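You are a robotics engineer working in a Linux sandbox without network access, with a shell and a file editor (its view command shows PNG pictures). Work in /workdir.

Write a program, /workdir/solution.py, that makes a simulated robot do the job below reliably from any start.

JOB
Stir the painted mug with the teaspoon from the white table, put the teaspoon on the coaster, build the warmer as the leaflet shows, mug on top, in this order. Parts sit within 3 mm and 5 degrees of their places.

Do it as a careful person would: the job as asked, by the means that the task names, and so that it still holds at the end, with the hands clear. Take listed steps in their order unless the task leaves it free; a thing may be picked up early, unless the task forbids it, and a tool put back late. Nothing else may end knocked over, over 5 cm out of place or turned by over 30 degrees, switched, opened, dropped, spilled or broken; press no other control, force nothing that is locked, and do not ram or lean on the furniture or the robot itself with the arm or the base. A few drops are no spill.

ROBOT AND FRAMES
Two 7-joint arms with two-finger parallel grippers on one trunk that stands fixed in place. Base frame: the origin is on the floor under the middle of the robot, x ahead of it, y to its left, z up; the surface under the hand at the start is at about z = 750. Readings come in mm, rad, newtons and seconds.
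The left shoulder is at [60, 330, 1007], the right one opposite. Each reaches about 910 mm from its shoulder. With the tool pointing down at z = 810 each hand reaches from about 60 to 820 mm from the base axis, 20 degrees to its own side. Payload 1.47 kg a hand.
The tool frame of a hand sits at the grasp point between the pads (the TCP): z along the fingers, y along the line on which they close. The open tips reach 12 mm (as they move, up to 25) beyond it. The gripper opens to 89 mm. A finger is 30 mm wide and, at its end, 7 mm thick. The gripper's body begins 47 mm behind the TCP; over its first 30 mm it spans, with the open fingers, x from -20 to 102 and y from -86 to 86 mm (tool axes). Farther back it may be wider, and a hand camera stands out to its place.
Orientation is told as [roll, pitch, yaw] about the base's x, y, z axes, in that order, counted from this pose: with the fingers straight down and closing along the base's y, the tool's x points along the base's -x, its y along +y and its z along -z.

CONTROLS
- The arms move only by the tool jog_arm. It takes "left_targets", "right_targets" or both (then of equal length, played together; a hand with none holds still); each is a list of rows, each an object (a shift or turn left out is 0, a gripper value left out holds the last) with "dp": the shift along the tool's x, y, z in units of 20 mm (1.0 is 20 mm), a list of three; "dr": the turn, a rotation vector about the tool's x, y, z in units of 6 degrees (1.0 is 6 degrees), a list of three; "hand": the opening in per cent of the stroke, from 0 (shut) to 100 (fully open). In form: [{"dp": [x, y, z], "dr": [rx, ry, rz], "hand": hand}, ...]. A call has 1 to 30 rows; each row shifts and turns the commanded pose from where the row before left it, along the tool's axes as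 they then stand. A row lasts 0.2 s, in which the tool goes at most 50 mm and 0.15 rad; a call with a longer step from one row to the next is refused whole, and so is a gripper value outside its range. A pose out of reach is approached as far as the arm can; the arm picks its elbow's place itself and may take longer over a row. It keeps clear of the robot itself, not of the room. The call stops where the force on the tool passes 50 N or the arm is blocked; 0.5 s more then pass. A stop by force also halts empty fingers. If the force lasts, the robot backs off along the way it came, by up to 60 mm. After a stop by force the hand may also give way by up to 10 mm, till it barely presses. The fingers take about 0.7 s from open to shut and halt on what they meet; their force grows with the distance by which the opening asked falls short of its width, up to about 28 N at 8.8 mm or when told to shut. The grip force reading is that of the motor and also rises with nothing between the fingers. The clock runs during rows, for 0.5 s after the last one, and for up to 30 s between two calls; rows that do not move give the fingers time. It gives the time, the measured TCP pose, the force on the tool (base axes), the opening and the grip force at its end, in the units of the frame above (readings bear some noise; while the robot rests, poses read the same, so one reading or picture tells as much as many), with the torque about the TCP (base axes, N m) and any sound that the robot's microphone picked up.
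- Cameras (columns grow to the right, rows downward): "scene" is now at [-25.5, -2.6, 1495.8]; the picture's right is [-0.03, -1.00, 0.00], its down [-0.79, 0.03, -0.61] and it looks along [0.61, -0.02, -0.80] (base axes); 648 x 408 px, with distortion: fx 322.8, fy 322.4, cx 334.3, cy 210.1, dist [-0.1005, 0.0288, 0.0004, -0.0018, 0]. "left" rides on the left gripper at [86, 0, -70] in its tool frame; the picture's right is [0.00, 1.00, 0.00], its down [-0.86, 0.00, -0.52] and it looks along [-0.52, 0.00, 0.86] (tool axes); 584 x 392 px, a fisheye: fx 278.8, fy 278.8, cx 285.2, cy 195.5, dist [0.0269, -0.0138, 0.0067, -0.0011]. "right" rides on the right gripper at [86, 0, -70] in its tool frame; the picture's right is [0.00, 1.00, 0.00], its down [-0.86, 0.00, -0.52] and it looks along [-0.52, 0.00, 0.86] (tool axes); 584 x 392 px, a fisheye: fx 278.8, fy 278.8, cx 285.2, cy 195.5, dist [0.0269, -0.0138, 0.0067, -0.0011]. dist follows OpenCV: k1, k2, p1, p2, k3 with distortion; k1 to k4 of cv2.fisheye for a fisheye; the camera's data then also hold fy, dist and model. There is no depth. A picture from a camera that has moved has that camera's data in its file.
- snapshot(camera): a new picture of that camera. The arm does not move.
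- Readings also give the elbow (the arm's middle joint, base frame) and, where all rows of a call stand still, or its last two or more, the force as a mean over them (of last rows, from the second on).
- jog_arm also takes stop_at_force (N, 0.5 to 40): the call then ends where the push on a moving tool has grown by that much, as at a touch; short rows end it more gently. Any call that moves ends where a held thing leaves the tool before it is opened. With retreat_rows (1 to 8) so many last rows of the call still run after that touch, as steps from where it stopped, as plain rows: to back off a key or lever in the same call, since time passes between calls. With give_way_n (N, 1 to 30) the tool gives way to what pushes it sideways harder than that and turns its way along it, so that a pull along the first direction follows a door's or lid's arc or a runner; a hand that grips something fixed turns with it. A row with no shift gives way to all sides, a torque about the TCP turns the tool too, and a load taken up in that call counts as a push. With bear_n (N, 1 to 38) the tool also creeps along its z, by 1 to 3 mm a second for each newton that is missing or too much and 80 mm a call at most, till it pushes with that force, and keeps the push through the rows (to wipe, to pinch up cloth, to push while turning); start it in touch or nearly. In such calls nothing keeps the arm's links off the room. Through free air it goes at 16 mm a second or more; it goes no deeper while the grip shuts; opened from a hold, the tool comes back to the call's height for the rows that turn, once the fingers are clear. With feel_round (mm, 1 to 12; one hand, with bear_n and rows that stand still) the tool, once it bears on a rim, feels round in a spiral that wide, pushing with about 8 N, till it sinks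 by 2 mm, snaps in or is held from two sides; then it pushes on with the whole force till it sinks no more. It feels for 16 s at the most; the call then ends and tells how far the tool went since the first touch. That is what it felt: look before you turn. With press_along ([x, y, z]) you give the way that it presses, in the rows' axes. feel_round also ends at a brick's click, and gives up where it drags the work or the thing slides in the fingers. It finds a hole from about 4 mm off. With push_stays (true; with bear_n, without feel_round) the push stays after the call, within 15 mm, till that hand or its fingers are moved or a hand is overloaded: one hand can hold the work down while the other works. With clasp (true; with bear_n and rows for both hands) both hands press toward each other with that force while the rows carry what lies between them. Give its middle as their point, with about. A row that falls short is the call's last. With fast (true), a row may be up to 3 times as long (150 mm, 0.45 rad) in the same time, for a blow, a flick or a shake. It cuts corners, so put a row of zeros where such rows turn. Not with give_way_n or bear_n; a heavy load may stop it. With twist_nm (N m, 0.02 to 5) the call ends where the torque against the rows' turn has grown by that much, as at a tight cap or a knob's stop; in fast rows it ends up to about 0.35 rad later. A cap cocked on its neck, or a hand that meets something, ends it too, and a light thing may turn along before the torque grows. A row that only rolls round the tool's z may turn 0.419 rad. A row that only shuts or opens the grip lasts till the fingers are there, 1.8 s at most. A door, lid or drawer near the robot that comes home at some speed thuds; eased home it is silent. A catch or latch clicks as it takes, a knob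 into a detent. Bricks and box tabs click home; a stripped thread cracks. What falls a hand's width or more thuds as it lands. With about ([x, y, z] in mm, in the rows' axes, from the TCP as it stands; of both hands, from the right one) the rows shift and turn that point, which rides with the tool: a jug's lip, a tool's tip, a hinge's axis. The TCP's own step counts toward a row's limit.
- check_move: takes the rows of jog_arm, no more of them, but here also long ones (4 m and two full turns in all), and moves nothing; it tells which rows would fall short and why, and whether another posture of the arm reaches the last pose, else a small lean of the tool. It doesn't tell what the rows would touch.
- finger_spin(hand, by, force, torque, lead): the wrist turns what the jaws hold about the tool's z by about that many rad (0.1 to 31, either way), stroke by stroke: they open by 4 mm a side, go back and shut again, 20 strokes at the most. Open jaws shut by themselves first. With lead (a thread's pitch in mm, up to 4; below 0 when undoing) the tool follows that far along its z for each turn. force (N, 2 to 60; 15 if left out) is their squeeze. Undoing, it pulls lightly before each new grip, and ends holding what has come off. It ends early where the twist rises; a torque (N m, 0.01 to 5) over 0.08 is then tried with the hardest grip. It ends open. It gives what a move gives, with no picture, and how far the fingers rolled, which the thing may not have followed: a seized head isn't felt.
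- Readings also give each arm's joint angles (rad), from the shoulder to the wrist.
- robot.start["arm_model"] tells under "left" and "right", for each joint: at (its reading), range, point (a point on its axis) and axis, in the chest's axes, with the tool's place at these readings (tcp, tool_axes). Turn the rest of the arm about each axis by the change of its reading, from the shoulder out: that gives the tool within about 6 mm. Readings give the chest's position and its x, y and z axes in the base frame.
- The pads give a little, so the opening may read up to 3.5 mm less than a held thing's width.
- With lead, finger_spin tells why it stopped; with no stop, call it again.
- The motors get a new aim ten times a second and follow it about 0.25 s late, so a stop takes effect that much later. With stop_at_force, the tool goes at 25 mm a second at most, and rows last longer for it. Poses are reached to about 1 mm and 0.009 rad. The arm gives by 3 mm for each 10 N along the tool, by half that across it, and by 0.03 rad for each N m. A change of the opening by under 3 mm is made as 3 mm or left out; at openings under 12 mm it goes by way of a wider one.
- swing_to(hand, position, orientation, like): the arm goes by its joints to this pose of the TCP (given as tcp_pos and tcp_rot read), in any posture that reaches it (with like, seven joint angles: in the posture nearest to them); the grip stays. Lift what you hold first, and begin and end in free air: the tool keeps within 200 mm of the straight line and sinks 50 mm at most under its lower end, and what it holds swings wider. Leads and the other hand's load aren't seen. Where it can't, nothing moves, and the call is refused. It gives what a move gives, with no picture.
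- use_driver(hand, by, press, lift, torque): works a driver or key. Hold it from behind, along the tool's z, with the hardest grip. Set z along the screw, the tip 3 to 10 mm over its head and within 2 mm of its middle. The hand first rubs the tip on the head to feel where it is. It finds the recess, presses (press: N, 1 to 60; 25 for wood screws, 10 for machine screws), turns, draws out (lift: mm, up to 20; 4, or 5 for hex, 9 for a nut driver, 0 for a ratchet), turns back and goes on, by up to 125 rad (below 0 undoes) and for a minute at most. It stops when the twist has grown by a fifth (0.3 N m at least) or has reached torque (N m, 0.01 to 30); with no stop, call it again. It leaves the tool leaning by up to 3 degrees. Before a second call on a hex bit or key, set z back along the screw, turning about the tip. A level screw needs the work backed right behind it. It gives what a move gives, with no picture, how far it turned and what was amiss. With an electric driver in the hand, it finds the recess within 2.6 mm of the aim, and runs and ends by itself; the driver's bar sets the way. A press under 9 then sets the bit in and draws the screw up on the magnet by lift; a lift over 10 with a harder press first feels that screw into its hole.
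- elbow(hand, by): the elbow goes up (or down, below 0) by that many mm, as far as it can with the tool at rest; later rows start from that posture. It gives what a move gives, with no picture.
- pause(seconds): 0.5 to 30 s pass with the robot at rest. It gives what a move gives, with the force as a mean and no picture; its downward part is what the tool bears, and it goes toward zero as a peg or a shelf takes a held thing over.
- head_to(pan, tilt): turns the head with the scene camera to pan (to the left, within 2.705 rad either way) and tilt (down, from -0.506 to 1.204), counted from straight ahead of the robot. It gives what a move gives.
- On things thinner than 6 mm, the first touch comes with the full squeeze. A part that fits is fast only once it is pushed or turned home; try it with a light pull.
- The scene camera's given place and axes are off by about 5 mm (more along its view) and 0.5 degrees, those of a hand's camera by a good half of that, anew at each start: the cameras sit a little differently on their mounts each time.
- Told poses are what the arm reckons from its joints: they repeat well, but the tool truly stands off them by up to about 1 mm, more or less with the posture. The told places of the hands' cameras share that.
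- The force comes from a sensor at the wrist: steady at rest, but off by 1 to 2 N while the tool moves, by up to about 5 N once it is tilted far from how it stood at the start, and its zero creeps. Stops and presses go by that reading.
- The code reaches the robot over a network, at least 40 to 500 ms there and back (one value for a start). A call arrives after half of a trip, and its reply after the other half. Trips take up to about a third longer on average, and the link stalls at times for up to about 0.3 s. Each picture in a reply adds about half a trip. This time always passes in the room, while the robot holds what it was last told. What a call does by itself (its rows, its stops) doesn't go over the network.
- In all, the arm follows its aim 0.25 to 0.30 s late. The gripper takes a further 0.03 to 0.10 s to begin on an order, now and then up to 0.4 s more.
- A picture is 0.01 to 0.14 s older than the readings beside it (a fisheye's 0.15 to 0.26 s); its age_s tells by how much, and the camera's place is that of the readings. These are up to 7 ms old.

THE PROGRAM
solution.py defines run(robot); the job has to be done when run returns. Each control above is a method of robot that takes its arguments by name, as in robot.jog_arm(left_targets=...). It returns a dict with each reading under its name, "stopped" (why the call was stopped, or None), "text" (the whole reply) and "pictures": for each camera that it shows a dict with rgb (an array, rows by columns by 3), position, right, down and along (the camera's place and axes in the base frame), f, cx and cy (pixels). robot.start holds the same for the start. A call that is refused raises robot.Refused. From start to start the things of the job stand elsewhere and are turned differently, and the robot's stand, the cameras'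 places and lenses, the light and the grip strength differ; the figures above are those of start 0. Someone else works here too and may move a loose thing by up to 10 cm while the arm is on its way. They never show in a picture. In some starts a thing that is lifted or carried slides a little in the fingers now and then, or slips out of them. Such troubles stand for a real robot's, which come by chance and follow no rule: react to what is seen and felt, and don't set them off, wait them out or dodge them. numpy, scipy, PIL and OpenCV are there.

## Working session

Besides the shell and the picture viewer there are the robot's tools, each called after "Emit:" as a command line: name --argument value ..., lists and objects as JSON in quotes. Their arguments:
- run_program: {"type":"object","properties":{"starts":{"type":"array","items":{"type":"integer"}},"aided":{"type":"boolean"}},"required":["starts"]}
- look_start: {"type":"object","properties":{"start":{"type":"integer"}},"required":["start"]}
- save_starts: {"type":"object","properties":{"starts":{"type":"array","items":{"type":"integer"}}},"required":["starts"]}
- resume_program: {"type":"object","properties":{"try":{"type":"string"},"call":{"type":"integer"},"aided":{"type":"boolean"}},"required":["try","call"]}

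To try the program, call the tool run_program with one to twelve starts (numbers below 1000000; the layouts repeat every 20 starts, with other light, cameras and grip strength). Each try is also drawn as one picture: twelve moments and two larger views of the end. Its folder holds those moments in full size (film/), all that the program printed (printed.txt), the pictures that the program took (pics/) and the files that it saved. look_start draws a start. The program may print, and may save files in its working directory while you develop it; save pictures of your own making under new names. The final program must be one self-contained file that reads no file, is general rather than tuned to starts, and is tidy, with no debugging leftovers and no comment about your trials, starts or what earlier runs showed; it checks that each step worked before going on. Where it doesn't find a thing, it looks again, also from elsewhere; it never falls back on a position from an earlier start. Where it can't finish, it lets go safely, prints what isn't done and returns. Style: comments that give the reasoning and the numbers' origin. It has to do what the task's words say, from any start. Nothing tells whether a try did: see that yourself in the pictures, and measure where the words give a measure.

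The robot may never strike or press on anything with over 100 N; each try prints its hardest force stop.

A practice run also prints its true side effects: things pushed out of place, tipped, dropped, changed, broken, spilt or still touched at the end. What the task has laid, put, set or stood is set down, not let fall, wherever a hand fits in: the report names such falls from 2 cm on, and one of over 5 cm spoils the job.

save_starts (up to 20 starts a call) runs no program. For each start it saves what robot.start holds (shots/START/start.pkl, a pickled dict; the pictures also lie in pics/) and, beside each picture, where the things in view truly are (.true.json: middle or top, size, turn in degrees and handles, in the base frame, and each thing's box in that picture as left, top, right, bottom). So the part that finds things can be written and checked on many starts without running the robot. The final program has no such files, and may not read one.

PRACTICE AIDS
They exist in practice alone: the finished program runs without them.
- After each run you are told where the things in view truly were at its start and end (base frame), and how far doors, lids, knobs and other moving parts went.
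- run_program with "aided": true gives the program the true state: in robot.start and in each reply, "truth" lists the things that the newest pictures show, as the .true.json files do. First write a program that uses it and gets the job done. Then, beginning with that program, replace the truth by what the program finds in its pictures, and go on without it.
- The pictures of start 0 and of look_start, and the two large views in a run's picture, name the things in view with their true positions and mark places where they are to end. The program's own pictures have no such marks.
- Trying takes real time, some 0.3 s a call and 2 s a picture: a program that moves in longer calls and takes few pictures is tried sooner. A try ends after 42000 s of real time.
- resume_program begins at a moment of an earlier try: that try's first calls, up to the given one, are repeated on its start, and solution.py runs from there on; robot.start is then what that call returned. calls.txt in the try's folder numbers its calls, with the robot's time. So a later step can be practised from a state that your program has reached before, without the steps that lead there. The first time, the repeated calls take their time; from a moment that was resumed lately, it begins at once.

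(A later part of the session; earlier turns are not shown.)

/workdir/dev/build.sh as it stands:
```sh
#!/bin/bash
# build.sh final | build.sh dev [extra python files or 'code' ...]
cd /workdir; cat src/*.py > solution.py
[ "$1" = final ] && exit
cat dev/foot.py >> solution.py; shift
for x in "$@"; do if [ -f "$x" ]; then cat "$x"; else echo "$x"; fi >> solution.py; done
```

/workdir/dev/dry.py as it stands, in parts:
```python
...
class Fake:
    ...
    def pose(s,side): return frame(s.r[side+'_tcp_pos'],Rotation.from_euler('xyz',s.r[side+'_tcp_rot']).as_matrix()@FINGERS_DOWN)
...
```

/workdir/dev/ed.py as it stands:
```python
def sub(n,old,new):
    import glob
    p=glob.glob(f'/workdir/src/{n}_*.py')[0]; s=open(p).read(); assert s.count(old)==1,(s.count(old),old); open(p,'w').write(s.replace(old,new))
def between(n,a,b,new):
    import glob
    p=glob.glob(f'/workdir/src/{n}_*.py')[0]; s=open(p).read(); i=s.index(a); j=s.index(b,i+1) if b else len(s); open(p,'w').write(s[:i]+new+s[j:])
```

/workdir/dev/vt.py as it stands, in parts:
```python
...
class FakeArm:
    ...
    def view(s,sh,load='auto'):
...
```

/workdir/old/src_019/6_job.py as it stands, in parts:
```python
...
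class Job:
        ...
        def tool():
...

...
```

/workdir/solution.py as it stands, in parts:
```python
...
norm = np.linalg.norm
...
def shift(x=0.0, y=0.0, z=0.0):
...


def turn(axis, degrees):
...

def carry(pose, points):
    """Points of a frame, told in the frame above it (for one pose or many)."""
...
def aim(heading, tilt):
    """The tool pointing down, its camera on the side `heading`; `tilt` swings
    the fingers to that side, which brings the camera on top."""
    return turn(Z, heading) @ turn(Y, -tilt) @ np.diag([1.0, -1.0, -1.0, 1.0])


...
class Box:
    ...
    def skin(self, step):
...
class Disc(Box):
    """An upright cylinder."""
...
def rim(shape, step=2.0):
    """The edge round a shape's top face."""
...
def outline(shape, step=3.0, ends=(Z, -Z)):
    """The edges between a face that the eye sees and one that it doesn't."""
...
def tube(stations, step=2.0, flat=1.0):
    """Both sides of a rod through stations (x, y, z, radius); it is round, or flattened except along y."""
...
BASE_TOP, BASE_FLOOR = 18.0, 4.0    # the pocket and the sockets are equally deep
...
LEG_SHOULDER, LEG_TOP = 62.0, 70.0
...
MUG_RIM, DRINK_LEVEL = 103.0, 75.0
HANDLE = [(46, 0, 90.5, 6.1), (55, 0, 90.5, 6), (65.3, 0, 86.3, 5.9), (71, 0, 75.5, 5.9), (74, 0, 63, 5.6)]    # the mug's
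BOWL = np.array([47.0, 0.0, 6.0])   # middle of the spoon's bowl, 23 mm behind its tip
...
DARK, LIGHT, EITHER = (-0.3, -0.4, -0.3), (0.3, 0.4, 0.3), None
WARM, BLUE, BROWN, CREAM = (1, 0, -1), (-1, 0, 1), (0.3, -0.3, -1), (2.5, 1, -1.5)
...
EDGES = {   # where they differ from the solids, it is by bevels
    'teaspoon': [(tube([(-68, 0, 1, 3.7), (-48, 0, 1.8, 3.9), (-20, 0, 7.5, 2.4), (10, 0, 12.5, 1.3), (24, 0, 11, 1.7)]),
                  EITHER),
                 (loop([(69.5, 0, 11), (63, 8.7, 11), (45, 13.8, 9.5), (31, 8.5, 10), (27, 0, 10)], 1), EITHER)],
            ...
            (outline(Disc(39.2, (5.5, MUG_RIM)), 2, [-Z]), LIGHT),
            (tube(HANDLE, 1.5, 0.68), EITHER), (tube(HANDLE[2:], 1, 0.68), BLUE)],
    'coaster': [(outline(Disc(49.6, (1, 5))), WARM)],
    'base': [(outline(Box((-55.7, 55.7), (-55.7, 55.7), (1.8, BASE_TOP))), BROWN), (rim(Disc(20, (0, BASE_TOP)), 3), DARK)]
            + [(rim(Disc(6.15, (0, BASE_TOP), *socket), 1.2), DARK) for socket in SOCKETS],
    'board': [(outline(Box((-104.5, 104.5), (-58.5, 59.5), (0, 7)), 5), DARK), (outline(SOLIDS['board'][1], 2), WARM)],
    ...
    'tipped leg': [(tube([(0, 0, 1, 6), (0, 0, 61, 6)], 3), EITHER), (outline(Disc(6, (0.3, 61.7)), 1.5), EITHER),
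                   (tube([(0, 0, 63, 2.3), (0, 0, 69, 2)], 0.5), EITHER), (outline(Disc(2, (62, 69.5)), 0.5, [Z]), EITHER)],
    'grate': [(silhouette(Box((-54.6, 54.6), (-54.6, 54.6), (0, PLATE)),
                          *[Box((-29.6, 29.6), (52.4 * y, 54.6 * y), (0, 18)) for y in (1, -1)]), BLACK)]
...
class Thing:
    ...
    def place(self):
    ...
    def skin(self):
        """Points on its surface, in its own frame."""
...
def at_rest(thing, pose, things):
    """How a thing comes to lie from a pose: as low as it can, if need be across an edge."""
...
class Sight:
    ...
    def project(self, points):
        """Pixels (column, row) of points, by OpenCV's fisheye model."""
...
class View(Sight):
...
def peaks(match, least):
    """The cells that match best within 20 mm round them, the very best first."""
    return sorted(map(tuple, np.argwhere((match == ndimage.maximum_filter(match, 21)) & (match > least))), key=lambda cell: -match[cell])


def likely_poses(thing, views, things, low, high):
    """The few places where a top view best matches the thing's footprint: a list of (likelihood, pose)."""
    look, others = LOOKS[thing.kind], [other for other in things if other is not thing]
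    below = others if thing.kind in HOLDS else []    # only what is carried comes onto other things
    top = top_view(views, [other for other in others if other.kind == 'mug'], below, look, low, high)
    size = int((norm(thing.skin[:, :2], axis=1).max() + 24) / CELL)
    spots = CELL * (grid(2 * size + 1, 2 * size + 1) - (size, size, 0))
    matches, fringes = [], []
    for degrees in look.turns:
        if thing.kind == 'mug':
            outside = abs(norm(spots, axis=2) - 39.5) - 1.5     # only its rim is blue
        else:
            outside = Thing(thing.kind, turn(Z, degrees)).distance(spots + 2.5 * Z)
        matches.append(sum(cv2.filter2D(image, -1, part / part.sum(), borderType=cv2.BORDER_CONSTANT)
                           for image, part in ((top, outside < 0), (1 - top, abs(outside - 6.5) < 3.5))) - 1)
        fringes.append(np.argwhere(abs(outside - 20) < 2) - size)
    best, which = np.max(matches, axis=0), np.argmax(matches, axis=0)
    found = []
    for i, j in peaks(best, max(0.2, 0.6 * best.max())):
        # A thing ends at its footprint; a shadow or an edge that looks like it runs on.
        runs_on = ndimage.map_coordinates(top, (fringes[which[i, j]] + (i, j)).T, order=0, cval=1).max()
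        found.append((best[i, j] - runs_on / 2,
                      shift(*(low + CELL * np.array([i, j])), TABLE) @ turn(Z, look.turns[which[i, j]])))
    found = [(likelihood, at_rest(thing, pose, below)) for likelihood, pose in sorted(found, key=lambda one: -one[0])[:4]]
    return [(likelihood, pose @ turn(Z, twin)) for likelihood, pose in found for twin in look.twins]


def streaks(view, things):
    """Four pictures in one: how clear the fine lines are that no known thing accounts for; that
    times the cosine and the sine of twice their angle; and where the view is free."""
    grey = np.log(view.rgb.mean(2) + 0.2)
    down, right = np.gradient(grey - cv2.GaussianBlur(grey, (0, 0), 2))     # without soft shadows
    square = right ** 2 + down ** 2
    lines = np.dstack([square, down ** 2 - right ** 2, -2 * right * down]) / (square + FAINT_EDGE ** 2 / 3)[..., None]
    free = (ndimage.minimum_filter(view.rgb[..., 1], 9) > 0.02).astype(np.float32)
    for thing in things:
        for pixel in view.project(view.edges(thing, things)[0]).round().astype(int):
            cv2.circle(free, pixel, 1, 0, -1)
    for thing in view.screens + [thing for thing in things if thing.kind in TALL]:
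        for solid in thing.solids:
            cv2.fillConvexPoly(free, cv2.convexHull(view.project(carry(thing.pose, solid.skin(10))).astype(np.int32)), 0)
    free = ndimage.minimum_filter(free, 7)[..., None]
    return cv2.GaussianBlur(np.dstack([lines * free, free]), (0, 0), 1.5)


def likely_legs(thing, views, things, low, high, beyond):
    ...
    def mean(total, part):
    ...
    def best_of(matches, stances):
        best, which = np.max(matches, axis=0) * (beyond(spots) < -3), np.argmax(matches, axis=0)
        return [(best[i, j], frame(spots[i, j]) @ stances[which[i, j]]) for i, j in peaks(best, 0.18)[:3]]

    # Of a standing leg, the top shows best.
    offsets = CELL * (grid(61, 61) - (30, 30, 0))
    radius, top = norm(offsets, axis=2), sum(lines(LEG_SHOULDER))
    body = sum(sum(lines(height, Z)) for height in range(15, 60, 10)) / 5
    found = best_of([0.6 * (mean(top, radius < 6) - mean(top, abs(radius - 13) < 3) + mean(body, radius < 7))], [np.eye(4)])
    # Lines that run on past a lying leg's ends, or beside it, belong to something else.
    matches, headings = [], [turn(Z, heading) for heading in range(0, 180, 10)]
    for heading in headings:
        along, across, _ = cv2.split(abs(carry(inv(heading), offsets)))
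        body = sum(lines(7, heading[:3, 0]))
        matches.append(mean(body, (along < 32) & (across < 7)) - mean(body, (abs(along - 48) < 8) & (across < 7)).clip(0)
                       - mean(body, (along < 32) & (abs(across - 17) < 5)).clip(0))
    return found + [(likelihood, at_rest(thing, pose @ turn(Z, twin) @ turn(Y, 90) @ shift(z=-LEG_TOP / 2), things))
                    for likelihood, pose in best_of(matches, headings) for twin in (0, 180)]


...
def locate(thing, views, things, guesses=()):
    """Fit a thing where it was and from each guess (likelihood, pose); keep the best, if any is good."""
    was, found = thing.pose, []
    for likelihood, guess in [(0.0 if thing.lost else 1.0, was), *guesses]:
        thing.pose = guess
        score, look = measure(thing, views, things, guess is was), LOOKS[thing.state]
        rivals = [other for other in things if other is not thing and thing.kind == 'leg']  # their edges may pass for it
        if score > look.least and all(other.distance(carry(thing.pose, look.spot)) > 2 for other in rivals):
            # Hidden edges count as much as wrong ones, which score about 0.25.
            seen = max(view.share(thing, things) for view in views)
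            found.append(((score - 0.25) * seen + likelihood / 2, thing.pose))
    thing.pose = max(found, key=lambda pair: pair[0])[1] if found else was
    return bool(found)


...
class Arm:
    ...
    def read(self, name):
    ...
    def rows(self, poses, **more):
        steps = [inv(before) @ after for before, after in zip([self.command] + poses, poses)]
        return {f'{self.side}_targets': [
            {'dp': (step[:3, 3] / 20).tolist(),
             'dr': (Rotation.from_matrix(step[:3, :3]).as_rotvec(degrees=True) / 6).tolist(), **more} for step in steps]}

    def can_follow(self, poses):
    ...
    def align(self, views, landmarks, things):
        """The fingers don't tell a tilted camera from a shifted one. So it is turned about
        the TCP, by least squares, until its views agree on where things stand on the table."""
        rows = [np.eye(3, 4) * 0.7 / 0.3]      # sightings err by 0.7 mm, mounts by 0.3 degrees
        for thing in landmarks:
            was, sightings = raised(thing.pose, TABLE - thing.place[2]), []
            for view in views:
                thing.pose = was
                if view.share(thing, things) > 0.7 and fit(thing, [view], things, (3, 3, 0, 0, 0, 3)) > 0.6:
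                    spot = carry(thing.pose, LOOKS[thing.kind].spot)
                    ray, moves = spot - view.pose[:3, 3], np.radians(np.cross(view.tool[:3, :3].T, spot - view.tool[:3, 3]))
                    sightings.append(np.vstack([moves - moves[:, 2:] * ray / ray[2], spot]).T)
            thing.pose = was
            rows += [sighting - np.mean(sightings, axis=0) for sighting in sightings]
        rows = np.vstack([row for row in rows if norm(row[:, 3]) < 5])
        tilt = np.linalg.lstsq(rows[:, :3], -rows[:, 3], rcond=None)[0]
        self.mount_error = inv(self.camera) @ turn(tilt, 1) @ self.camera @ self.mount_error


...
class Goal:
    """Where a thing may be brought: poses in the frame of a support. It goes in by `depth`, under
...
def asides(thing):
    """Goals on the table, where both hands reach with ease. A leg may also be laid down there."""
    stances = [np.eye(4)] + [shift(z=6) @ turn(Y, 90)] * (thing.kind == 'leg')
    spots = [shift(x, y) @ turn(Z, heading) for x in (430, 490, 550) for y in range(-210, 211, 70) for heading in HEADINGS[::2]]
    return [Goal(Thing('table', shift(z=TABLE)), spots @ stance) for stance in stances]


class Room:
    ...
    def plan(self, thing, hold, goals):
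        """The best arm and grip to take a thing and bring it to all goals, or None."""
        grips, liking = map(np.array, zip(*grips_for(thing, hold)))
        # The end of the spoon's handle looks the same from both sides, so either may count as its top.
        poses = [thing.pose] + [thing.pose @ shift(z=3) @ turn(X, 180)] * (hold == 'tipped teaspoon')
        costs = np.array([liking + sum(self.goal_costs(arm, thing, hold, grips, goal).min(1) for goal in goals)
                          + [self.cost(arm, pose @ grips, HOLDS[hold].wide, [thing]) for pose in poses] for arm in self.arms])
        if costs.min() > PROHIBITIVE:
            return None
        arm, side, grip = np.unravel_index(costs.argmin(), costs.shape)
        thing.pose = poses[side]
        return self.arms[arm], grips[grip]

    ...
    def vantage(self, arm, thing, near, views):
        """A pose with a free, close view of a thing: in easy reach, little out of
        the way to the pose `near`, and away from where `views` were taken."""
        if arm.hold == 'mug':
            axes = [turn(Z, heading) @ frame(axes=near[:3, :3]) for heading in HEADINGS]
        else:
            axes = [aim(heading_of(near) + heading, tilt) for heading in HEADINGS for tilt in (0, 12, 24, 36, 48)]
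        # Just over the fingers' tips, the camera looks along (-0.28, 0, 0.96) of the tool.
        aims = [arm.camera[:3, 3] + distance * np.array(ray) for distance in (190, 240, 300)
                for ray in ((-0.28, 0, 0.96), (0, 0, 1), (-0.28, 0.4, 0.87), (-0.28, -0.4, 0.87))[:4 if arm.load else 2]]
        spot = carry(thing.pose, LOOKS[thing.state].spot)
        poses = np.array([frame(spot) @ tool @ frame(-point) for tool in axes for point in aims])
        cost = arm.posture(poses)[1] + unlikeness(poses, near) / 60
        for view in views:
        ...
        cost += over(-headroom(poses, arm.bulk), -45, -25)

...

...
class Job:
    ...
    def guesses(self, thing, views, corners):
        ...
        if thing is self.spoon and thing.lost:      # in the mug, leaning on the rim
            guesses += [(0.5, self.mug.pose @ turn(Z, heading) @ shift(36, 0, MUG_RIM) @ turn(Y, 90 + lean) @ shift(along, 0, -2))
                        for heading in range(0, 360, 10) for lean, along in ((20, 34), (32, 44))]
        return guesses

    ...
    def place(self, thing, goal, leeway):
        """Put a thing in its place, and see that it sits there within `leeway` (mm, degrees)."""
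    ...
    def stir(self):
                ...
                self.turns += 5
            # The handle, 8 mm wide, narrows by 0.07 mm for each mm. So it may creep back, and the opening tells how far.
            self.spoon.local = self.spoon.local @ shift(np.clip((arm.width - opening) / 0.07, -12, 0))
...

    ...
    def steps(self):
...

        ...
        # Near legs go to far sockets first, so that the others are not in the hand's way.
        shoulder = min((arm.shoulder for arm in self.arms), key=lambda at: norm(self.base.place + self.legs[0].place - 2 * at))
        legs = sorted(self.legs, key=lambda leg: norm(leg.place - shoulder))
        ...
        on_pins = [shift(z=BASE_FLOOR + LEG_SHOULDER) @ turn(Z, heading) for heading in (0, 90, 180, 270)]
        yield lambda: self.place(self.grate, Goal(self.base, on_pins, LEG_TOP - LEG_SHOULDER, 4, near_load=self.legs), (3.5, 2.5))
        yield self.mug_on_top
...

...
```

```bash
cd /workdir && cp -r src old/src_023pre && python3 - <<'E'
exec(open('dev/ed.py').read())
sub(2,"HANDLE = [(46, 0, 90.5, 6.1), (55, 0, 90.5, 6), (65.3, 0, 86.3, 5.9), (71, 0, 75.5, 5.9), (74, 0, 63, 5.6)]    # the mug's",
      "MUG_HANDLE = [(46, 0, 90.5, 6.1), (55, 0, 90.5, 6), (65.3, 0, 86.3, 5.9), (71, 0, 75.5, 5.9), (74, 0, 63, 5.6)]")
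sub(2,"(tube(HANDLE, 1.5, 0.68), EITHER), (tube(HANDLE[2:], 1, 0.68), BLUE)","(tube(MUG_HANDLE, 1.5, 0.68), EITHER), (tube(MUG_HANDLE[2:], 1, 0.68), BLUE)")
sub(2,"""(-20, 0, 7.5, 2.4), (10, 0, 12.5, 1.3), (24, 0, 11, 1.7)]),
                  EITHER),""","""(-20, 0, 7.5, 2.4), (10, 0, 12.5, 1.3),
                        (24, 0, 11, 1.7)]), EITHER),""")
sub(2,"(1.8, BASE_TOP))), BROWN), (rim(Disc(20","(1.8, BASE_TOP))), BROWN),\n             (rim(Disc(20")
sub(2,"0.5), EITHER), (outline(Disc(2, (62, 69.5))","0.5), EITHER),\n                   (outline(Disc(2, (62, 69.5))")
sub(3,"    return sorted(map(tuple, np.argwhere((match == ndimage.maximum_filter(match, 21)) & (match > least))), key=lambda cell: -match[cell])",
      "    cells = np.argwhere((match == ndimage.maximum_filter(match, 21)) & (match > least))\n    return sorted(map(tuple, cells), key=lambda cell: -match[cell])")
sub(3,"    found = [(likelihood, at_rest(thing, pose, below)) for likelihood, pose in sorted(found, key=lambda one: -one[0])[:4]]",
      "    found.sort(key=lambda one: -one[0])\n    found = [(likelihood, at_rest(thing, pose, below)) for likelihood, pose in found[:4]]")
sub(3,"            cv2.fillConvexPoly(free, cv2.convexHull(view.project(carry(thing.pose, solid.skin(10))).astype(np.int32)), 0)",
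      "            pixels = view.project(carry(thing.pose, solid.skin(10)))\n            cv2.fillConvexPoly(free, cv2.convexHull(pixels.astype(np.int32)), 0)")
sub(3,"    found = best_of([0.6 * (mean(top, radius < 6) - mean(top, abs(radius - 13) < 3) + mean(body, radius < 7))], [np.eye(4)])",
      "    match = 0.6 * (mean(top, radius < 6) - mean(top, abs(radius - 13) < 3) + mean(body, radius < 7))\n    found = best_of([match], [np.eye(4)])")
sub(3,"(across < 7)) - mean(body, (abs(along - 48)","(across < 7))\n                       - mean(body, (abs(along - 48)")
sub(3,"        rivals = [other for other in things if other is not thing and thing.kind == 'leg']  # their edges may pass for it",
      "        # Other things' edges may pass for a leg.\n        rivals = [other for other in things if other is not thing and thing.kind == 'leg']")
sub(4,".tolist(), **more} for step in steps]}",".tolist(), **more}\n            for step in steps]}")
sub(4,"                    ray, moves = spot - view.pose[:3, 3], np.radians(np.cross(view.tool[:3, :3].T, spot - view.tool[:3, 3]))",
      "                    ray = spot - view.pose[:3, 3]\n                    moves = np.radians(np.cross(view.tool[:3, :3].T, spot - view.tool[:3, 3]))")
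sub(5,"turn(Z, heading) for x in (430, 490, 550) for y","turn(Z, heading)\n             for x in (430, 490, 550) for y")
sub(5,"for pose in poses] for arm in self.arms])","for pose in poses]\n                          for arm in self.arms])")
sub(5,"""        aims = [arm.camera[:3, 3] + distance * np.array(ray) for distance in (190, 240, 300)
                for ray in ((-0.28, 0, 0.96), (0, 0, 1), (-0.28, 0.4, 0.87), (-0.28, -0.4, 0.87))[:4 if arm.load else 2]]""",
"""        rays = np.array([(-0.28, 0, 0.96), (0, 0, 1), (-0.28, 0.4, 0.87), (-0.28, -0.4, 0.87)])[:4 if arm.load else 2]
        aims = [arm.camera[:3, 3] + distance * ray for distance in (190, 240, 300) for ray in rays]""")
sub(5,"# Just over the fingers' tips, the camera looks along (-0.28, 0, 0.96) of the tool.","# The camera looks just over the fingers' tips, along the tool, or past a load on either side.")
sub(6,"""            guesses += [(0.5, self.mug.pose @ turn(Z, heading) @ shift(36, 0, MUG_RIM) @ turn(Y, 90 + lean) @ shift(along, 0, -2))
                        for heading in range(0, 360, 10) for lean, along in ((20, 34), (32, 44))]""",
"""            on_rim = [self.mug.pose @ turn(Z, heading) @ shift(36, 0, MUG_RIM) for heading in range(0, 360, 10)]
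            guesses += [(0.5, spot @ turn(Y, 90 + lean) @ shift(along, 0, -2))
                        for spot in on_rim for lean, along in ((20, 34), (32, 44))]""")
sub(6,"# The handle, 8 mm wide, narrows by 0.07 mm for each mm. So it may creep back, and the opening tells how far.",
      "# The handle, 8 mm wide, narrows by 0.07 mm a mm. So it may creep back, and the opening tells how far.")
sub(6,"        shoulder = min((arm.shoulder for arm in self.arms), key=lambda at: norm(self.base.place + self.legs[0].place - 2 * at))",
      "        midway = (self.base.place + self.legs[0].place) / 2\n        shoulder = min((arm.shoulder for arm in self.arms), key=lambda place: norm(midway - place))")
sub(6,"        yield lambda: self.place(self.grate, Goal(self.base, on_pins, LEG_TOP - LEG_SHOULDER, 4, near_load=self.legs), (3.5, 2.5))",
      "        on_legs = Goal(self.base, on_pins, LEG_TOP - LEG_SHOULDER, loose=4, near_load=self.legs)\n        yield lambda: self.place(self.grate, on_legs, (3.5, 2.5))")
E
dev/build.sh final; awk 'length>120' solution.py; python3 -m pyflakes solution.py 2>&1 | head; grep -n "HANDLE" solution.py dev/*.py | head; timeout 500 python3 dev/dry.py 3 2>&1 | tail -12; grep -n -i -E "start [0-9]|run [0-9]|trial|debug|open\(|truth" solution.py
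```

```text
python3.13: No module named pyflakes
solution.py:283:MUG_HANDLE = [(46, 0, 90.5, 6.1), (55, 0, 90.5, 6), (65.3, 0, 86.3, 5.9), (71, 0, 75.5, 5.9), (74, 0, 63, 5.6)]
solution.py:311:            (tube(MUG_HANDLE, 1.5, 0.68), EITHER), (tube(MUG_HANDLE[2:], 1, 0.68), BLUE)],
3 sim 477 cpu 17 mug8 bas10 coa10 boa0 lig0 tea10 tea10 tea10 mug10 mug10 mug3 mug10 mug10 E10 coa10 coa6 tea10 mug8 lig10 lig10 bas9 bas7 mug7 mug10 lig10 leg7 leg7 mug10 bas8 bas2 mug7 mug10 leg7 mug9 leg7 leg6 bas7 bas4 mug8 mug9 leg7 leg10 leg7 bas5 bas5 mug10 leg7 mug9 leg10 leg6 mug7 bas5 bas3 mug9 leg10 mug10 gra10 gra9 bas4 bas1 mug10 mug10 gra9 mug10 mug10 mug10 gra8 gra2 mug10 tea9
582:            trials = np.random.default_rng(0).normal(size=(1500, 6)) * np.linspace(0, 1.6, 1500)[:, None]
584:            at = np.clip(np.rint(trials @ lever.T + 40).astype(int), 0, 80)
585:            step = trials[np.argmax(near[np.arange(len(near)), at].mean(1) - 0.003 * dot(trials, trials))]
```

Emit:
run_program --starts '[151,152,153,154,155,156,157,158,159,160,161,162]' --aided false

```text
start 151: the program ran to its end; ended at 431 s after 213 calls; force stops 0; side effects: teaspoon was let fall 4 cm into its place; picture: runs/023_start151/film.png
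truly, at the start (base frame, mm): teaspoon middle [640.0, -106.0, 757.0], turned -179.0 degrees; painted mug middle [675.0, 134.0, 801.0], turned -72.0 degrees; coaster middle [594.0, -228.0, 753.0], turned 162.0 degrees; warmer base middle [645.0, -15.0, 759.0], turned -90.0 degrees; warmer leg middle [592.0, 347.0, 793.0], turned -90.0 degrees; warmer leg middle [632.0, 347.0, 793.0], turned -90.0 degrees; warmer leg middle [592.0, 311.0, 793.0], turned -90.0 degrees; warmer leg middle [632.0, 311.0, 793.0], turned -90.0 degrees; tea light middle [591.0, 239.0, 767.0], turned -13.0 degrees; warmer grate middle [725.0, 305.0, 775.0], turned -90.0 degrees; warmer board middle [680.0, 305.0, 762.0], turned -90.0 degrees
truly, at the end (base frame, mm): teaspoon middle [623.0, -71.0, 768.0], turned 152.0 degrees; painted mug middle [675.0, 134.0, 801.0], turned -72.0 degrees; coaster middle [594.0, -228.0, 753.0], turned 162.0 degrees; warmer base middle [645.0, -15.0, 759.0], turned -90.0 degrees; warmer leg middle [592.0, 347.0, 793.0], turned -90.0 degrees; warmer leg middle [632.0, 347.0, 793.0], turned -90.0 degrees; warmer leg middle [592.0, 311.0, 793.0], turned -90.0 degrees; warmer leg middle [632.0, 311.0, 793.0], turned -90.0 degrees; tea light middle [591.0, 239.0, 767.0], turned -13.0 degrees; warmer grate middle [725.0, 305.0, 775.0], turned -90.0 degrees; kitchen scale middle [705.0, 650.0, 759.0], turned -87.0 degrees
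truly, parts that move: kitchen scale tare button slides from 0 (shut) to 2 (open) mm: -0 at the start, -0 to -0 on the way, -0 at the end; syrup bottle flip lid turns from 0 (shut) to 150 (open) degrees: -0 at the start, -0 to -0 on the way, -0 at the end
the teaspoon slipped out of the fingers; trying again
no hand had the reach and the room for the teaspoon; trying again
no hand had the reach and the room for the teaspoon; trying again
no hand had the reach and the room for the teaspoon; trying again
no hand had the reach and the room for the teaspoon; trying again
the left arm finds no way; trying again
no hand had the reach and the room for the teaspoon; trying again
Stopped: no hand had the reach and the room for the teaspoon. Not done: stirring, the teaspoon on the coaster, the tea light, leg 1, leg 2, leg 3, leg 4, the grate, the mug on top, the last check.

start 152: the program ran to its end; ended at 623 s after 335 calls; force stops 0; side effects: none; picture: runs/023_start152/film.png
truly, at the start (base frame, mm): teaspoon middle [463.0, 116.0, 757.0], turned -64.0 degrees; painted mug middle [601.0, 96.0, 801.0], turned -150.0 degrees; coaster middle [566.0, -240.0, 753.0], turned 108.0 degrees; warmer base middle [633.0, -70.0, 759.0], turned -89.0 degrees; warmer leg middle [542.0, 297.0, 793.0], turned -90.0 degrees; warmer leg middle [582.0, 297.0, 793.0], turned -90.0 degrees; warmer leg middle [542.0, 261.0, 793.0], turned -90.0 degrees; warmer leg middle [582.0, 261.0, 793.0], turned -90.0 degrees; tea light middle [564.0, 219.0, 769.0], turned -90.0 degrees; warmer grate middle [675.0, 255.0, 775.0], turned -90.0 degrees; warmer board middle [630.0, 255.0, 762.0], turned -90.0 degrees; lid middle [735.0, 375.0, 849.0], turned -75.0 degrees
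truly, at the end (base frame, mm): teaspoon middle [567.0, -236.0, 763.0], turned -90.0 degrees; painted mug middle [614.0, -68.0, 870.0], turned -178.0 degrees; coaster middle [566.0, -240.0, 753.0], turned 108.0 degrees; warmer base middle [633.0, -69.0, 759.0], turned -89.0 degrees; warmer leg middle [676.0, -111.0, 789.0], turned -30.0 degrees; warmer leg middle [590.0, -112.0, 789.0], turned -43.0 degrees; warmer leg middle [675.0, -25.0, 789.0], turned -120.0 degrees; warmer leg middle [589.0, -26.0, 789.0], turned 121.0 degrees; tea light middle [633.0, -68.0, 765.0], turned 120.0 degrees; warmer grate middle [633.0, -69.0, 825.0], turned -89.0 degrees; kitchen scale tare button middle [572.0, 541.0, 769.0], slid to -0.0 (shut 0.0, open 2.0); kitchen scale middle [655.0, 600.0, 759.0], turned -87.0 degrees; napkin middle [661.0, -476.0, 752.0], its own corners [[589.0, -391.0, 751.0], [586.0, -403.0, 752.0], [594.0, -400.0, 753.0], [596.0, -399.0, 755.0]], 27% lying open
truly, parts that move: kitchen scale tare button slides from 0 (shut) to 2 (open) mm: -0 at the start, -0 to -0 on the way, -0 at the end; syrup bottle flip lid turns from 0 (shut) to 150 (open) degrees: -0 at the start, -0 to -0 on the way, -0 at the end

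start 153: the program ran to its end; ended at 531 s after 295 calls; force stops 0; side effects: none; picture: runs/023_start153/film.png
truly, at the start (base frame, mm): teaspoon middle [458.0, -211.0, 757.0], turned 170.0 degrees; painted mug middle [476.0, 27.0, 801.0], turned -116.0 degrees; coaster middle [597.0, -355.0, 753.0], turned 13.0 degrees; warmer base middle [698.0, -155.0, 759.0], turned -54.0 degrees; warmer leg middle [592.0, 147.0, 793.0], turned -90.0 degrees; warmer leg middle [632.0, 147.0, 793.0], turned -90.0 degrees; warmer leg middle [592.0, 111.0, 793.0], turned -90.0 degrees; warmer leg middle [632.0, 111.0, 793.0], turned -90.0 degrees; tea light middle [628.0, 51.0, 769.0], turned -15.0 degrees; warmer grate middle [725.0, 105.0, 775.0], turned -90.0 degrees
truly, at the end (base frame, mm): teaspoon middle [597.0, -342.0, 762.0], turned -89.0 degrees; painted mug middle [709.0, -168.0, 870.0], turned -53.0 degrees; coaster middle [597.0, -355.0, 753.0], turned 13.0 degrees; warmer base middle [698.0, -155.0, 759.0], turned -54.0 degrees; warmer leg middle [706.0, -95.0, 789.0], turned -105.0 degrees; warmer leg middle [637.0, -146.0, 789.0], turned -54.0 degrees; warmer leg middle [758.0, -164.0, 789.0], turned 127.0 degrees; warmer leg middle [689.0, -215.0, 789.0], turned 151.0 degrees; tea light middle [697.0, -156.0, 765.0], turned -54.0 degrees; warmer grate middle [698.0, -153.0, 825.0], turned -144.0 degrees
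truly, parts that move: kitchen scale tare button slides from 0 (shut) to 2 (open) mm: -0 at the start, -0 to -0 on the way, -0 at the end; syrup bottle flip lid turns from 0 (shut) to 150 (open) degrees: -0 at the start, -0 to -0 on the way, -0 at the end

start 154: the program ran to its end; ended at 622 s after 348 calls; force stops 0; side effects: none; picture: runs/023_start154/film.png
truly, at the start (base frame, mm): teaspoon middle [576.0, 52.0, 757.0], turned 86.0 degrees; painted mug middle [721.0, 29.0, 801.0], turned -69.0 degrees; coaster middle [739.0, -345.0, 753.0], turned -114.0 degrees; warmer base middle [668.0, -159.0, 759.0], turned 5.0 degrees; warmer leg middle [618.0, 248.0, 793.0], turned -91.0 degrees; warmer leg middle [658.0, 247.0, 793.0], turned -91.0 degrees; warmer leg middle [617.0, 212.0, 793.0], turned -91.0 degrees; warmer leg middle [657.0, 211.0, 793.0], turned -91.0 degrees; tea light middle [639.0, 169.0, 769.0], turned -91.0 degrees; warmer grate middle [750.0, 204.0, 775.0], turned -91.0 degrees
truly, at the end (base frame, mm): teaspoon middle [731.0, -330.0, 761.0], turned -61.0 degrees; painted mug middle [651.0, -158.0, 870.0], turned -174.0 degrees; coaster middle [739.0, -345.0, 753.0], turned -114.0 degrees; warmer base middle [669.0, -158.0, 759.0], turned 5.0 degrees; warmer leg middle [716.0, -197.0, 789.0], turned -56.0 degrees; warmer leg middle [630.0, -205.0, 789.0], turned -9.0 degrees; warmer leg middle [708.0, -111.0, 789.0], turned -40.0 degrees; warmer leg middle [622.0, -119.0, 789.0], turned 155.0 degrees; tea light middle [668.0, -158.0, 765.0], turned 139.0 degrees; warmer grate middle [669.0, -157.0, 825.0], turned -85.0 degrees
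truly, parts that move: kitchen scale tare button slides from 0 (shut) to 2 (open) mm: -0 at the start, -0 to -0 on the way, -0 at the end; syrup bottle flip lid turns from 0 (shut) to 150 (open) degrees: -0 at the start, -0 to -0 on the way, -0 at the end
the mug seems to have been moved; trying again
the mug does not sit right; trying again

start 155: the program ran to its end; ended at 654 s after 374 calls; force stops 0; side effects: none; picture: runs/023_start155/film.png
truly, at the start (base frame, mm): teaspoon middle [637.0, -176.0, 757.0], turned 13.0 degrees; painted mug middle [545.0, 91.0, 801.0], turned 8.0 degrees; coaster middle [627.0, -309.0, 753.0], turned 161.0 degrees; warmer base middle [647.0, -43.0, 759.0], turned -75.0 degrees; warmer leg middle [542.0, 297.0, 793.0], turned -90.0 degrees; warmer leg middle [582.0, 297.0, 793.0], turned -90.0 degrees; warmer leg middle [542.0, 261.0, 793.0], turned -90.0 degrees; warmer leg middle [582.0, 261.0, 793.0], turned -90.0 degrees; tea light middle [533.0, 223.0, 769.0], turned -90.0 degrees; warmer grate middle [675.0, 255.0, 775.0], turned -90.0 degrees
truly, at the end (base frame, mm): teaspoon middle [625.0, -300.0, 762.0], turned -76.0 degrees; painted mug middle [642.0, -25.0, 870.0], turned 105.0 degrees; coaster middle [627.0, -309.0, 753.0], turned 161.0 degrees; warmer base middle [647.0, -43.0, 759.0], turned -75.0 degrees; warmer leg middle [700.0, -74.0, 789.0], turned -30.0 degrees; warmer leg middle [678.0, 9.0, 789.0], turned 25.0 degrees; warmer leg middle [617.0, -96.0, 789.0], turned -120.0 degrees; warmer leg middle [595.0, -13.0, 789.0], turned -120.0 degrees; tea light middle [647.0, -43.0, 765.0], turned 144.0 degrees; warmer grate middle [648.0, -43.0, 825.0], turned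 -165.0 degrees; kitchen scale tare button middle [572.0, 540.0, 769.0], slid to -0.0 (shut 0.0, open 2.0); kitchen scale middle [655.0, 600.0, 759.0], turned -87.0 degrees
truly, parts that move: kitchen scale tare button slides from 0 (shut) to 2 (open) mm: -0 at the start, -0 to -0 on the way, -0 at the end; syrup bottle flip lid turns from 0 (shut) to 150 (open) degrees: -0 at the start, -0 to -0 on the way, -0 at the end
the leg slipped out of the fingers; trying again
the leg seems to have been moved; trying again

start 156: the program ran to its end; ended at 670 s after 360 calls; force stops 0; side effects: none; picture: runs/023_start156/film.png
truly, at the start (base frame, mm): teaspoon middle [489.0, 76.0, 757.0], turned -95.0 degrees; painted mug middle [547.0, 358.0, 801.0], turned 34.0 degrees; coaster middle [609.0, -325.0, 753.0], turned -62.0 degrees; warmer base middle [600.0, -98.0, 759.0], turned 93.0 degrees; warmer leg middle [542.0, 247.0, 793.0], turned -90.0 degrees; warmer leg middle [582.0, 247.0, 793.0], turned -90.0 degrees; warmer leg middle [542.0, 211.0, 793.0], turned -90.0 degrees; warmer leg middle [582.0, 211.0, 793.0], turned -90.0 degrees; tea light middle [564.0, 169.0, 769.0], turned -90.0 degrees; warmer grate middle [675.0, 205.0, 775.0], turned -90.0 degrees; warmer board middle [630.0, 205.0, 762.0], turned -90.0 degrees; lid middle [735.0, 325.0, 849.0], turned -75.0 degrees
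truly, at the end (base frame, mm): teaspoon middle [606.0, -312.0, 762.0], turned -75.0 degrees; painted mug middle [601.0, -115.0, 870.0], turned -87.0 degrees; coaster middle [609.0, -325.0, 753.0], turned -62.0 degrees; warmer base middle [599.0, -98.0, 759.0], turned 93.0 degrees; warmer leg middle [645.0, -138.0, 789.0], turned 124.0 degrees; warmer leg middle [559.0, -144.0, 789.0], turned 138.0 degrees; warmer leg middle [554.0, -58.0, 789.0], turned -56.0 degrees; tea light middle [601.0, -99.0, 765.0], turned 138.0 degrees; warmer grate middle [600.0, -98.0, 825.0], turned -177.0 degrees; kitchen scale tare button middle [572.0, 490.0, 769.0], slid to -0.0 (shut 0.0, open 2.0); kitchen scale middle [655.0, 550.0, 759.0], turned -87.0 degrees; napkin middle [661.0, -527.0, 752.0], its own corners [[589.0, -441.0, 751.0], [586.0, -453.0, 752.0], [594.0, -450.0, 753.0], [596.0, -450.0, 755.0]], 27% lying open
truly, parts that move: kitchen scale tare button slides from 0 (shut) to 2 (open) mm: -0 at the start, -0 to -0 on the way, -0 at the end; syrup bottle flip lid turns from 0 (shut) to 150 (open) degrees: -0 at the start, -0 to -0 on the way, -0 at the end
the mug does not sit right; trying again

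start 157: the program ran to its end; ended at 632 s after 312 calls; force stops 0; side effects: none; picture: runs/023_start157/film.png
truly, at the start (base frame, mm): teaspoon middle [456.0, -193.0, 757.0], turned -165.0 degrees; painted mug middle [692.0, 32.0, 801.0], turned -61.0 degrees; coaster middle [487.0, 51.0, 753.0], turned -69.0 degrees; warmer base middle [677.0, -161.0, 759.0], turned -120.0 degrees; warmer leg middle [592.0, 247.0, 793.0], turned -90.0 degrees; warmer leg middle [632.0, 247.0, 793.0], turned -90.0 degrees; warmer leg middle [592.0, 211.0, 793.0], turned -90.0 degrees; warmer leg middle [632.0, 211.0, 793.0], turned -90.0 degrees; tea light middle [629.0, 139.0, 767.0], turned -116.0 degrees; warmer grate middle [725.0, 205.0, 775.0], turned -90.0 degrees
truly, at the end (base frame, mm): teaspoon middle [489.0, 44.0, 762.0], turned 105.0 degrees; painted mug middle [693.0, -170.0, 870.0], turned -31.0 degrees; coaster middle [487.0, 51.0, 753.0], turned -69.0 degrees; warmer base middle [677.0, -161.0, 759.0], turned -120.0 degrees; warmer leg middle [693.0, -220.0, 789.0], turned -60.0 degrees; warmer leg middle [618.0, -176.0, 789.0], turned -59.0 degrees; warmer leg middle [736.0, -146.0, 789.0], turned -135.0 degrees; warmer leg middle [661.0, -102.0, 789.0], turned 172.0 degrees; tea light middle [677.0, -161.0, 765.0], turned -126.0 degrees; warmer grate middle [678.0, -161.0, 825.0], turned -121.0 degrees; kitchen scale middle [705.0, 550.0, 759.0], turned -87.0 degrees
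truly, parts that move: kitchen scale tare button slides from 0 (shut) to 2 (open) mm: -0 at the start, -0 to -0 on the way, -0 at the end; syrup bottle flip lid turns from 0 (shut) to 150 (open) degrees: -0 at the start, -0 to -0 on the way, -0 at the end

start 158: the program ran to its end; ended at 701 s after 382 calls; force stops 0; side effects: none; picture: runs/023_start158/film.png
truly, at the start (base frame, mm): teaspoon middle [347.0, -8.0, 757.0], turned 88.0 degrees; painted mug middle [552.0, 152.0, 801.0], turned -92.0 degrees; coaster middle [482.0, -237.0, 753.0], turned -96.0 degrees; warmer base middle [516.0, 2.0, 759.0], turned -92.0 degrees; warmer leg middle [492.0, 347.0, 793.0], turned -90.0 degrees; warmer leg middle [532.0, 347.0, 793.0], turned -90.0 degrees; warmer leg middle [492.0, 311.0, 793.0], turned -90.0 degrees; warmer leg middle [532.0, 311.0, 793.0], turned -90.0 degrees; tea light middle [467.0, 264.0, 767.0], turned -44.0 degrees; warmer grate middle [625.0, 305.0, 775.0], turned -90.0 degrees
truly, at the end (base frame, mm): teaspoon middle [480.0, -233.0, 762.0], turned -75.0 degrees; painted mug middle [518.0, 20.0, 870.0], turned 89.0 degrees; coaster middle [482.0, -237.0, 753.0], turned -96.0 degrees; warmer base middle [517.0, 2.0, 759.0], turned -92.0 degrees; warmer leg middle [559.0, -42.0, 789.0], turned 20.0 degrees; warmer leg middle [472.0, -40.0, 789.0], turned 24.0 degrees; warmer leg middle [561.0, 44.0, 789.0], turned 179.0 degrees; warmer leg middle [475.0, 47.0, 789.0], turned 107.0 degrees; tea light middle [517.0, 2.0, 765.0], turned 20.0 degrees; warmer grate middle [517.0, 2.0, 825.0], turned -1.0 degrees; kitchen scale tare button middle [522.0, 590.0, 769.0], slid to -0.0 (shut 0.0, open 2.0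); kitchen scale middle [605.0, 650.0, 759.0], turned -87.0 degrees; lid middle [685.0, 425.0, 849.0], turned -75.0 degrees; napkin middle [611.0, -427.0, 752.0], its own corners [[539.0, -341.0, 751.0], [536.0, -353.0, 752.0], [544.0, -350.0, 753.0], [546.0, -350.0, 755.0]], 27% lying open
truly, parts that move: kitchen scale tare button slides from 0 (shut) to 2 (open) mm: -0 at the start, -0 to -0 on the way, -0 at the end; syrup bottle flip lid turns from 0 (shut) to 150 (open) degrees: -0 at the start, -0 to -0 on the way, -0 at the end
the teaspoon seems to have been moved; trying again
the teaspoon slipped out of the fingers; trying again
the mug slipped out of the fingers; trying again

start 159: the program ran to its end; ended at 632 s after 326 calls; force stops 0; side effects: none; picture: runs/023_start159/film.png
truly, at the start (base frame, mm): teaspoon middle [654.0, 115.0, 757.0], turned -112.0 degrees; painted mug middle [424.0, 70.0, 801.0], turned 126.0 degrees; coaster middle [599.0, -253.0, 753.0], turned 145.0 degrees; warmer base middle [570.0, -38.0, 759.0], turned -83.0 degrees; warmer leg middle [542.0, 347.0, 793.0], turned -90.0 degrees; warmer leg middle [582.0, 347.0, 793.0], turned -90.0 degrees; warmer leg middle [542.0, 311.0, 793.0], turned -90.0 degrees; warmer leg middle [582.0, 311.0, 793.0], turned -90.0 degrees; tea light middle [517.0, 255.0, 767.0], turned 153.0 degrees; warmer grate middle [675.0, 305.0, 775.0], turned -90.0 degrees
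truly, at the end (base frame, mm): teaspoon middle [597.0, -249.0, 762.0], turned -60.0 degrees; painted mug middle [573.0, -55.0, 870.0], turned -83.0 degrees; coaster middle [599.0, -253.0, 753.0], turned 145.0 degrees; warmer base middle [570.0, -39.0, 759.0], turned -83.0 degrees; warmer leg middle [618.0, -76.0, 789.0], turned 127.0 degrees; warmer leg middle [532.0, -87.0, 789.0], turned 3.0 degrees; warmer leg middle [608.0, 9.0, 789.0], turned -3.0 degrees; warmer leg middle [522.0, -2.0, 789.0], turned -128.0 degrees; tea light middle [570.0, -40.0, 765.0], turned -154.0 degrees; warmer grate middle [571.0, -38.0, 825.0], turned -173.0 degrees; kitchen scale tare button middle [572.0, 590.0, 769.0], slid to -0.0 (shut 0.0, open 2.0); kitchen scale middle [655.0, 650.0, 759.0], turned -87.0 degrees
truly, parts that move: kitchen scale tare button slides from 0 (shut) to 2 (open) mm: -0 at the start, -0 to -0 on the way, -0 at the end; syrup bottle flip lid turns from 0 (shut) to 150 (open) degrees: -0 at the start, -0 to -0 on the way, -0 at the end

start 160: the program ran to its end; ended at 564 s after 343 calls; force stops 0; side effects: none; picture: runs/023_start160/film.png
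truly, at the start (base frame, mm): teaspoon middle [462.0, 1.0, 757.0], turned 44.0 degrees; painted mug middle [549.0, 145.0, 801.0], turned -6.0 degrees; coaster middle [616.0, -244.0, 753.0], turned -38.0 degrees; warmer base middle [633.0, -31.0, 759.0], turned 0.0 degrees; warmer leg middle [542.0, 347.0, 793.0], turned -90.0 degrees; warmer leg middle [582.0, 347.0, 793.0], turned -90.0 degrees; warmer leg middle [542.0, 311.0, 793.0], turned -90.0 degrees; warmer leg middle [582.0, 311.0, 793.0], turned -90.0 degrees; tea light middle [546.0, 252.0, 769.0], turned 8.0 degrees; warmer grate middle [675.0, 305.0, 775.0], turned -90.0 degrees
truly, at the end (base frame, mm): teaspoon middle [606.0, -233.0, 761.0], turned -45.0 degrees; painted mug middle [635.0, -12.0, 870.0], turned 91.0 degrees; coaster middle [616.0, -244.0, 753.0], turned -38.0 degrees; warmer base middle [634.0, -31.0, 759.0], turned 0.0 degrees; warmer leg middle [678.0, -74.0, 789.0], turned -16.0 degrees; warmer leg middle [592.0, -74.0, 789.0], turned -60.0 degrees; warmer leg middle [677.0, 12.0, 789.0], turned -119.0 degrees; warmer leg middle [591.0, 12.0, 789.0], turned -65.0 degrees; tea light middle [635.0, -31.0, 765.0], turned 70.0 degrees; warmer grate middle [634.0, -31.0, 825.0], turned -180.0 degrees; kitchen scale tare button middle [572.0, 590.0, 769.0], slid to -0.0 (shut 0.0, open 2.0); kitchen scale middle [655.0, 650.0, 759.0], turned -87.0 degrees
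truly, parts that move: kitchen scale tare button slides from 0 (shut) to 2 (open) mm: -0 at the start, -0 to -0 on the way, -0 at the end; syrup bottle flip lid turns from 0 (shut) to 150 (open) degrees: -0 at the start, -0 to -0 on the way, -0 at the end
the grate slipped out of the fingers; trying again

start 161: the program ran to its end; ended at 566 s after 320 calls; force stops 0; side effects: none; picture: runs/023_start161/film.png
truly, at the start (base frame, mm): teaspoon middle [413.0, -48.0, 757.0], turned -73.0 degrees; painted mug middle [426.0, 108.0, 801.0], turned -149.0 degrees; coaster middle [578.0, -279.0, 753.0], turned 135.0 degrees; warmer base middle [573.0, -47.0, 759.0], turned -77.0 degrees; warmer leg middle [492.0, 297.0, 793.0], turned -90.0 degrees; warmer leg middle [532.0, 297.0, 793.0], turned -90.0 degrees; warmer leg middle [492.0, 261.0, 793.0], turned -90.0 degrees; warmer leg middle [532.0, 261.0, 793.0], turned -90.0 degrees; tea light middle [470.0, 212.0, 768.0], turned 1.0 degrees; warmer grate middle [625.0, 255.0, 775.0], turned -90.0 degrees; warmer board middle [580.0, 255.0, 762.0], turned -90.0 degrees; lid middle [685.0, 375.0, 849.0], turned -75.0 degrees
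truly, at the end (base frame, mm): teaspoon middle [574.0, -273.0, 762.0], turned -60.0 degrees; painted mug middle [578.0, -63.0, 870.0], turned -77.0 degrees; coaster middle [578.0, -279.0, 753.0], turned 135.0 degrees; warmer base middle [573.0, -47.0, 759.0], turned -77.0 degrees; warmer leg middle [625.0, -79.0, 789.0], turned -17.0 degrees; warmer leg middle [541.0, -99.0, 789.0], turned -17.0 degrees; warmer leg middle [521.0, -15.0, 789.0], turned -47.0 degrees; tea light middle [573.0, -46.0, 765.0], turned 43.0 degrees; warmer grate middle [574.0, -46.0, 825.0], turned -167.0 degrees; kitchen scale tare button middle [522.0, 541.0, 769.0], slid to -0.0 (shut 0.0, open 2.0); kitchen scale middle [605.0, 600.0, 759.0], turned -87.0 degrees; napkin middle [611.0, -476.0, 752.0], its own corners [[539.0, -391.0, 751.0], [536.0, -403.0, 752.0], [544.0, -400.0, 753.0], [546.0, -399.0, 755.0]], 27% lying open
truly, parts that move: kitchen scale tare button slides from 0 (shut) to 2 (open) mm: -0 at the start, -0 to -0 on the way, -0 at the end; syrup bottle flip lid turns from 0 (shut) to 150 (open) degrees: -0 at the start, -0 to -0 on the way, -0 at the end

start 162: the program ran to its end; ended at 546 s after 321 calls; force stops 0; side effects: none; picture: runs/023_start162/film.png
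truly, at the start (base frame, mm): teaspoon middle [348.0, -133.0, 757.0], turned 16.0 degrees; painted mug middle [620.0, 139.0, 801.0], turned 88.0 degrees; coaster middle [586.0, -225.0, 753.0], turned 28.0 degrees; warmer base middle [519.0, -23.0, 759.0], turned -82.0 degrees; warmer leg middle [492.0, 347.0, 793.0], turned -90.0 degrees; warmer leg middle [532.0, 347.0, 793.0], turned -90.0 degrees; warmer leg middle [492.0, 311.0, 793.0], turned -90.0 degrees; warmer leg middle [532.0, 311.0, 793.0], turned -90.0 degrees; tea light middle [529.0, 265.0, 769.0], turned -122.0 degrees; warmer grate middle [625.0, 305.0, 775.0], turned -90.0 degrees; warmer board middle [580.0, 305.0, 762.0], turned -90.0 degrees; lid middle [685.0, 425.0, 849.0], turned -75.0 degrees
truly, at the end (base frame, mm): teaspoon middle [585.0, -220.0, 762.0], turned -75.0 degrees; painted mug middle [536.0, -21.0, 870.0], turned 8.0 degrees; coaster middle [586.0, -225.0, 753.0], turned 28.0 degrees; warmer base middle [519.0, -23.0, 759.0], turned -82.0 degrees; warmer leg middle [567.0, -60.0, 789.0], turned 9.0 degrees; warmer leg middle [483.0, -72.0, 789.0], turned -81.0 degrees; warmer leg middle [470.0, 13.0, 789.0], turned -52.0 degrees; tea light middle [520.0, -24.0, 765.0], turned -20.0 degrees; warmer grate middle [519.0, -24.0, 825.0], turned -81.0 degrees; kitchen scale tare button middle [522.0, 590.0, 769.0], slid to -0.0 (shut 0.0, open 2.0); kitchen scale middle [605.0, 650.0, 759.0], turned -87.0 degrees; lid middle [685.0, 425.0, 849.0], turned -75.0 degrees; napkin middle [611.0, -427.0, 752.0], its own corners [[539.0, -341.0, 751.0], [536.0, -353.0, 752.0], [544.0, -350.0, 753.0], [546.0, -350.0, 755.0]], 27% lying open
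truly, parts that move: kitchen scale tare button slides from 0 (shut) to 2 (open) mm: -0 at the start, -0 to -0 on the way, -0 at the end; syrup bottle flip lid turns from 0 (shut) to 150 (open) degrees: -0 at the start, -0 to -0 on the way, -0 at the end
the mug seems to have been moved; trying again
```

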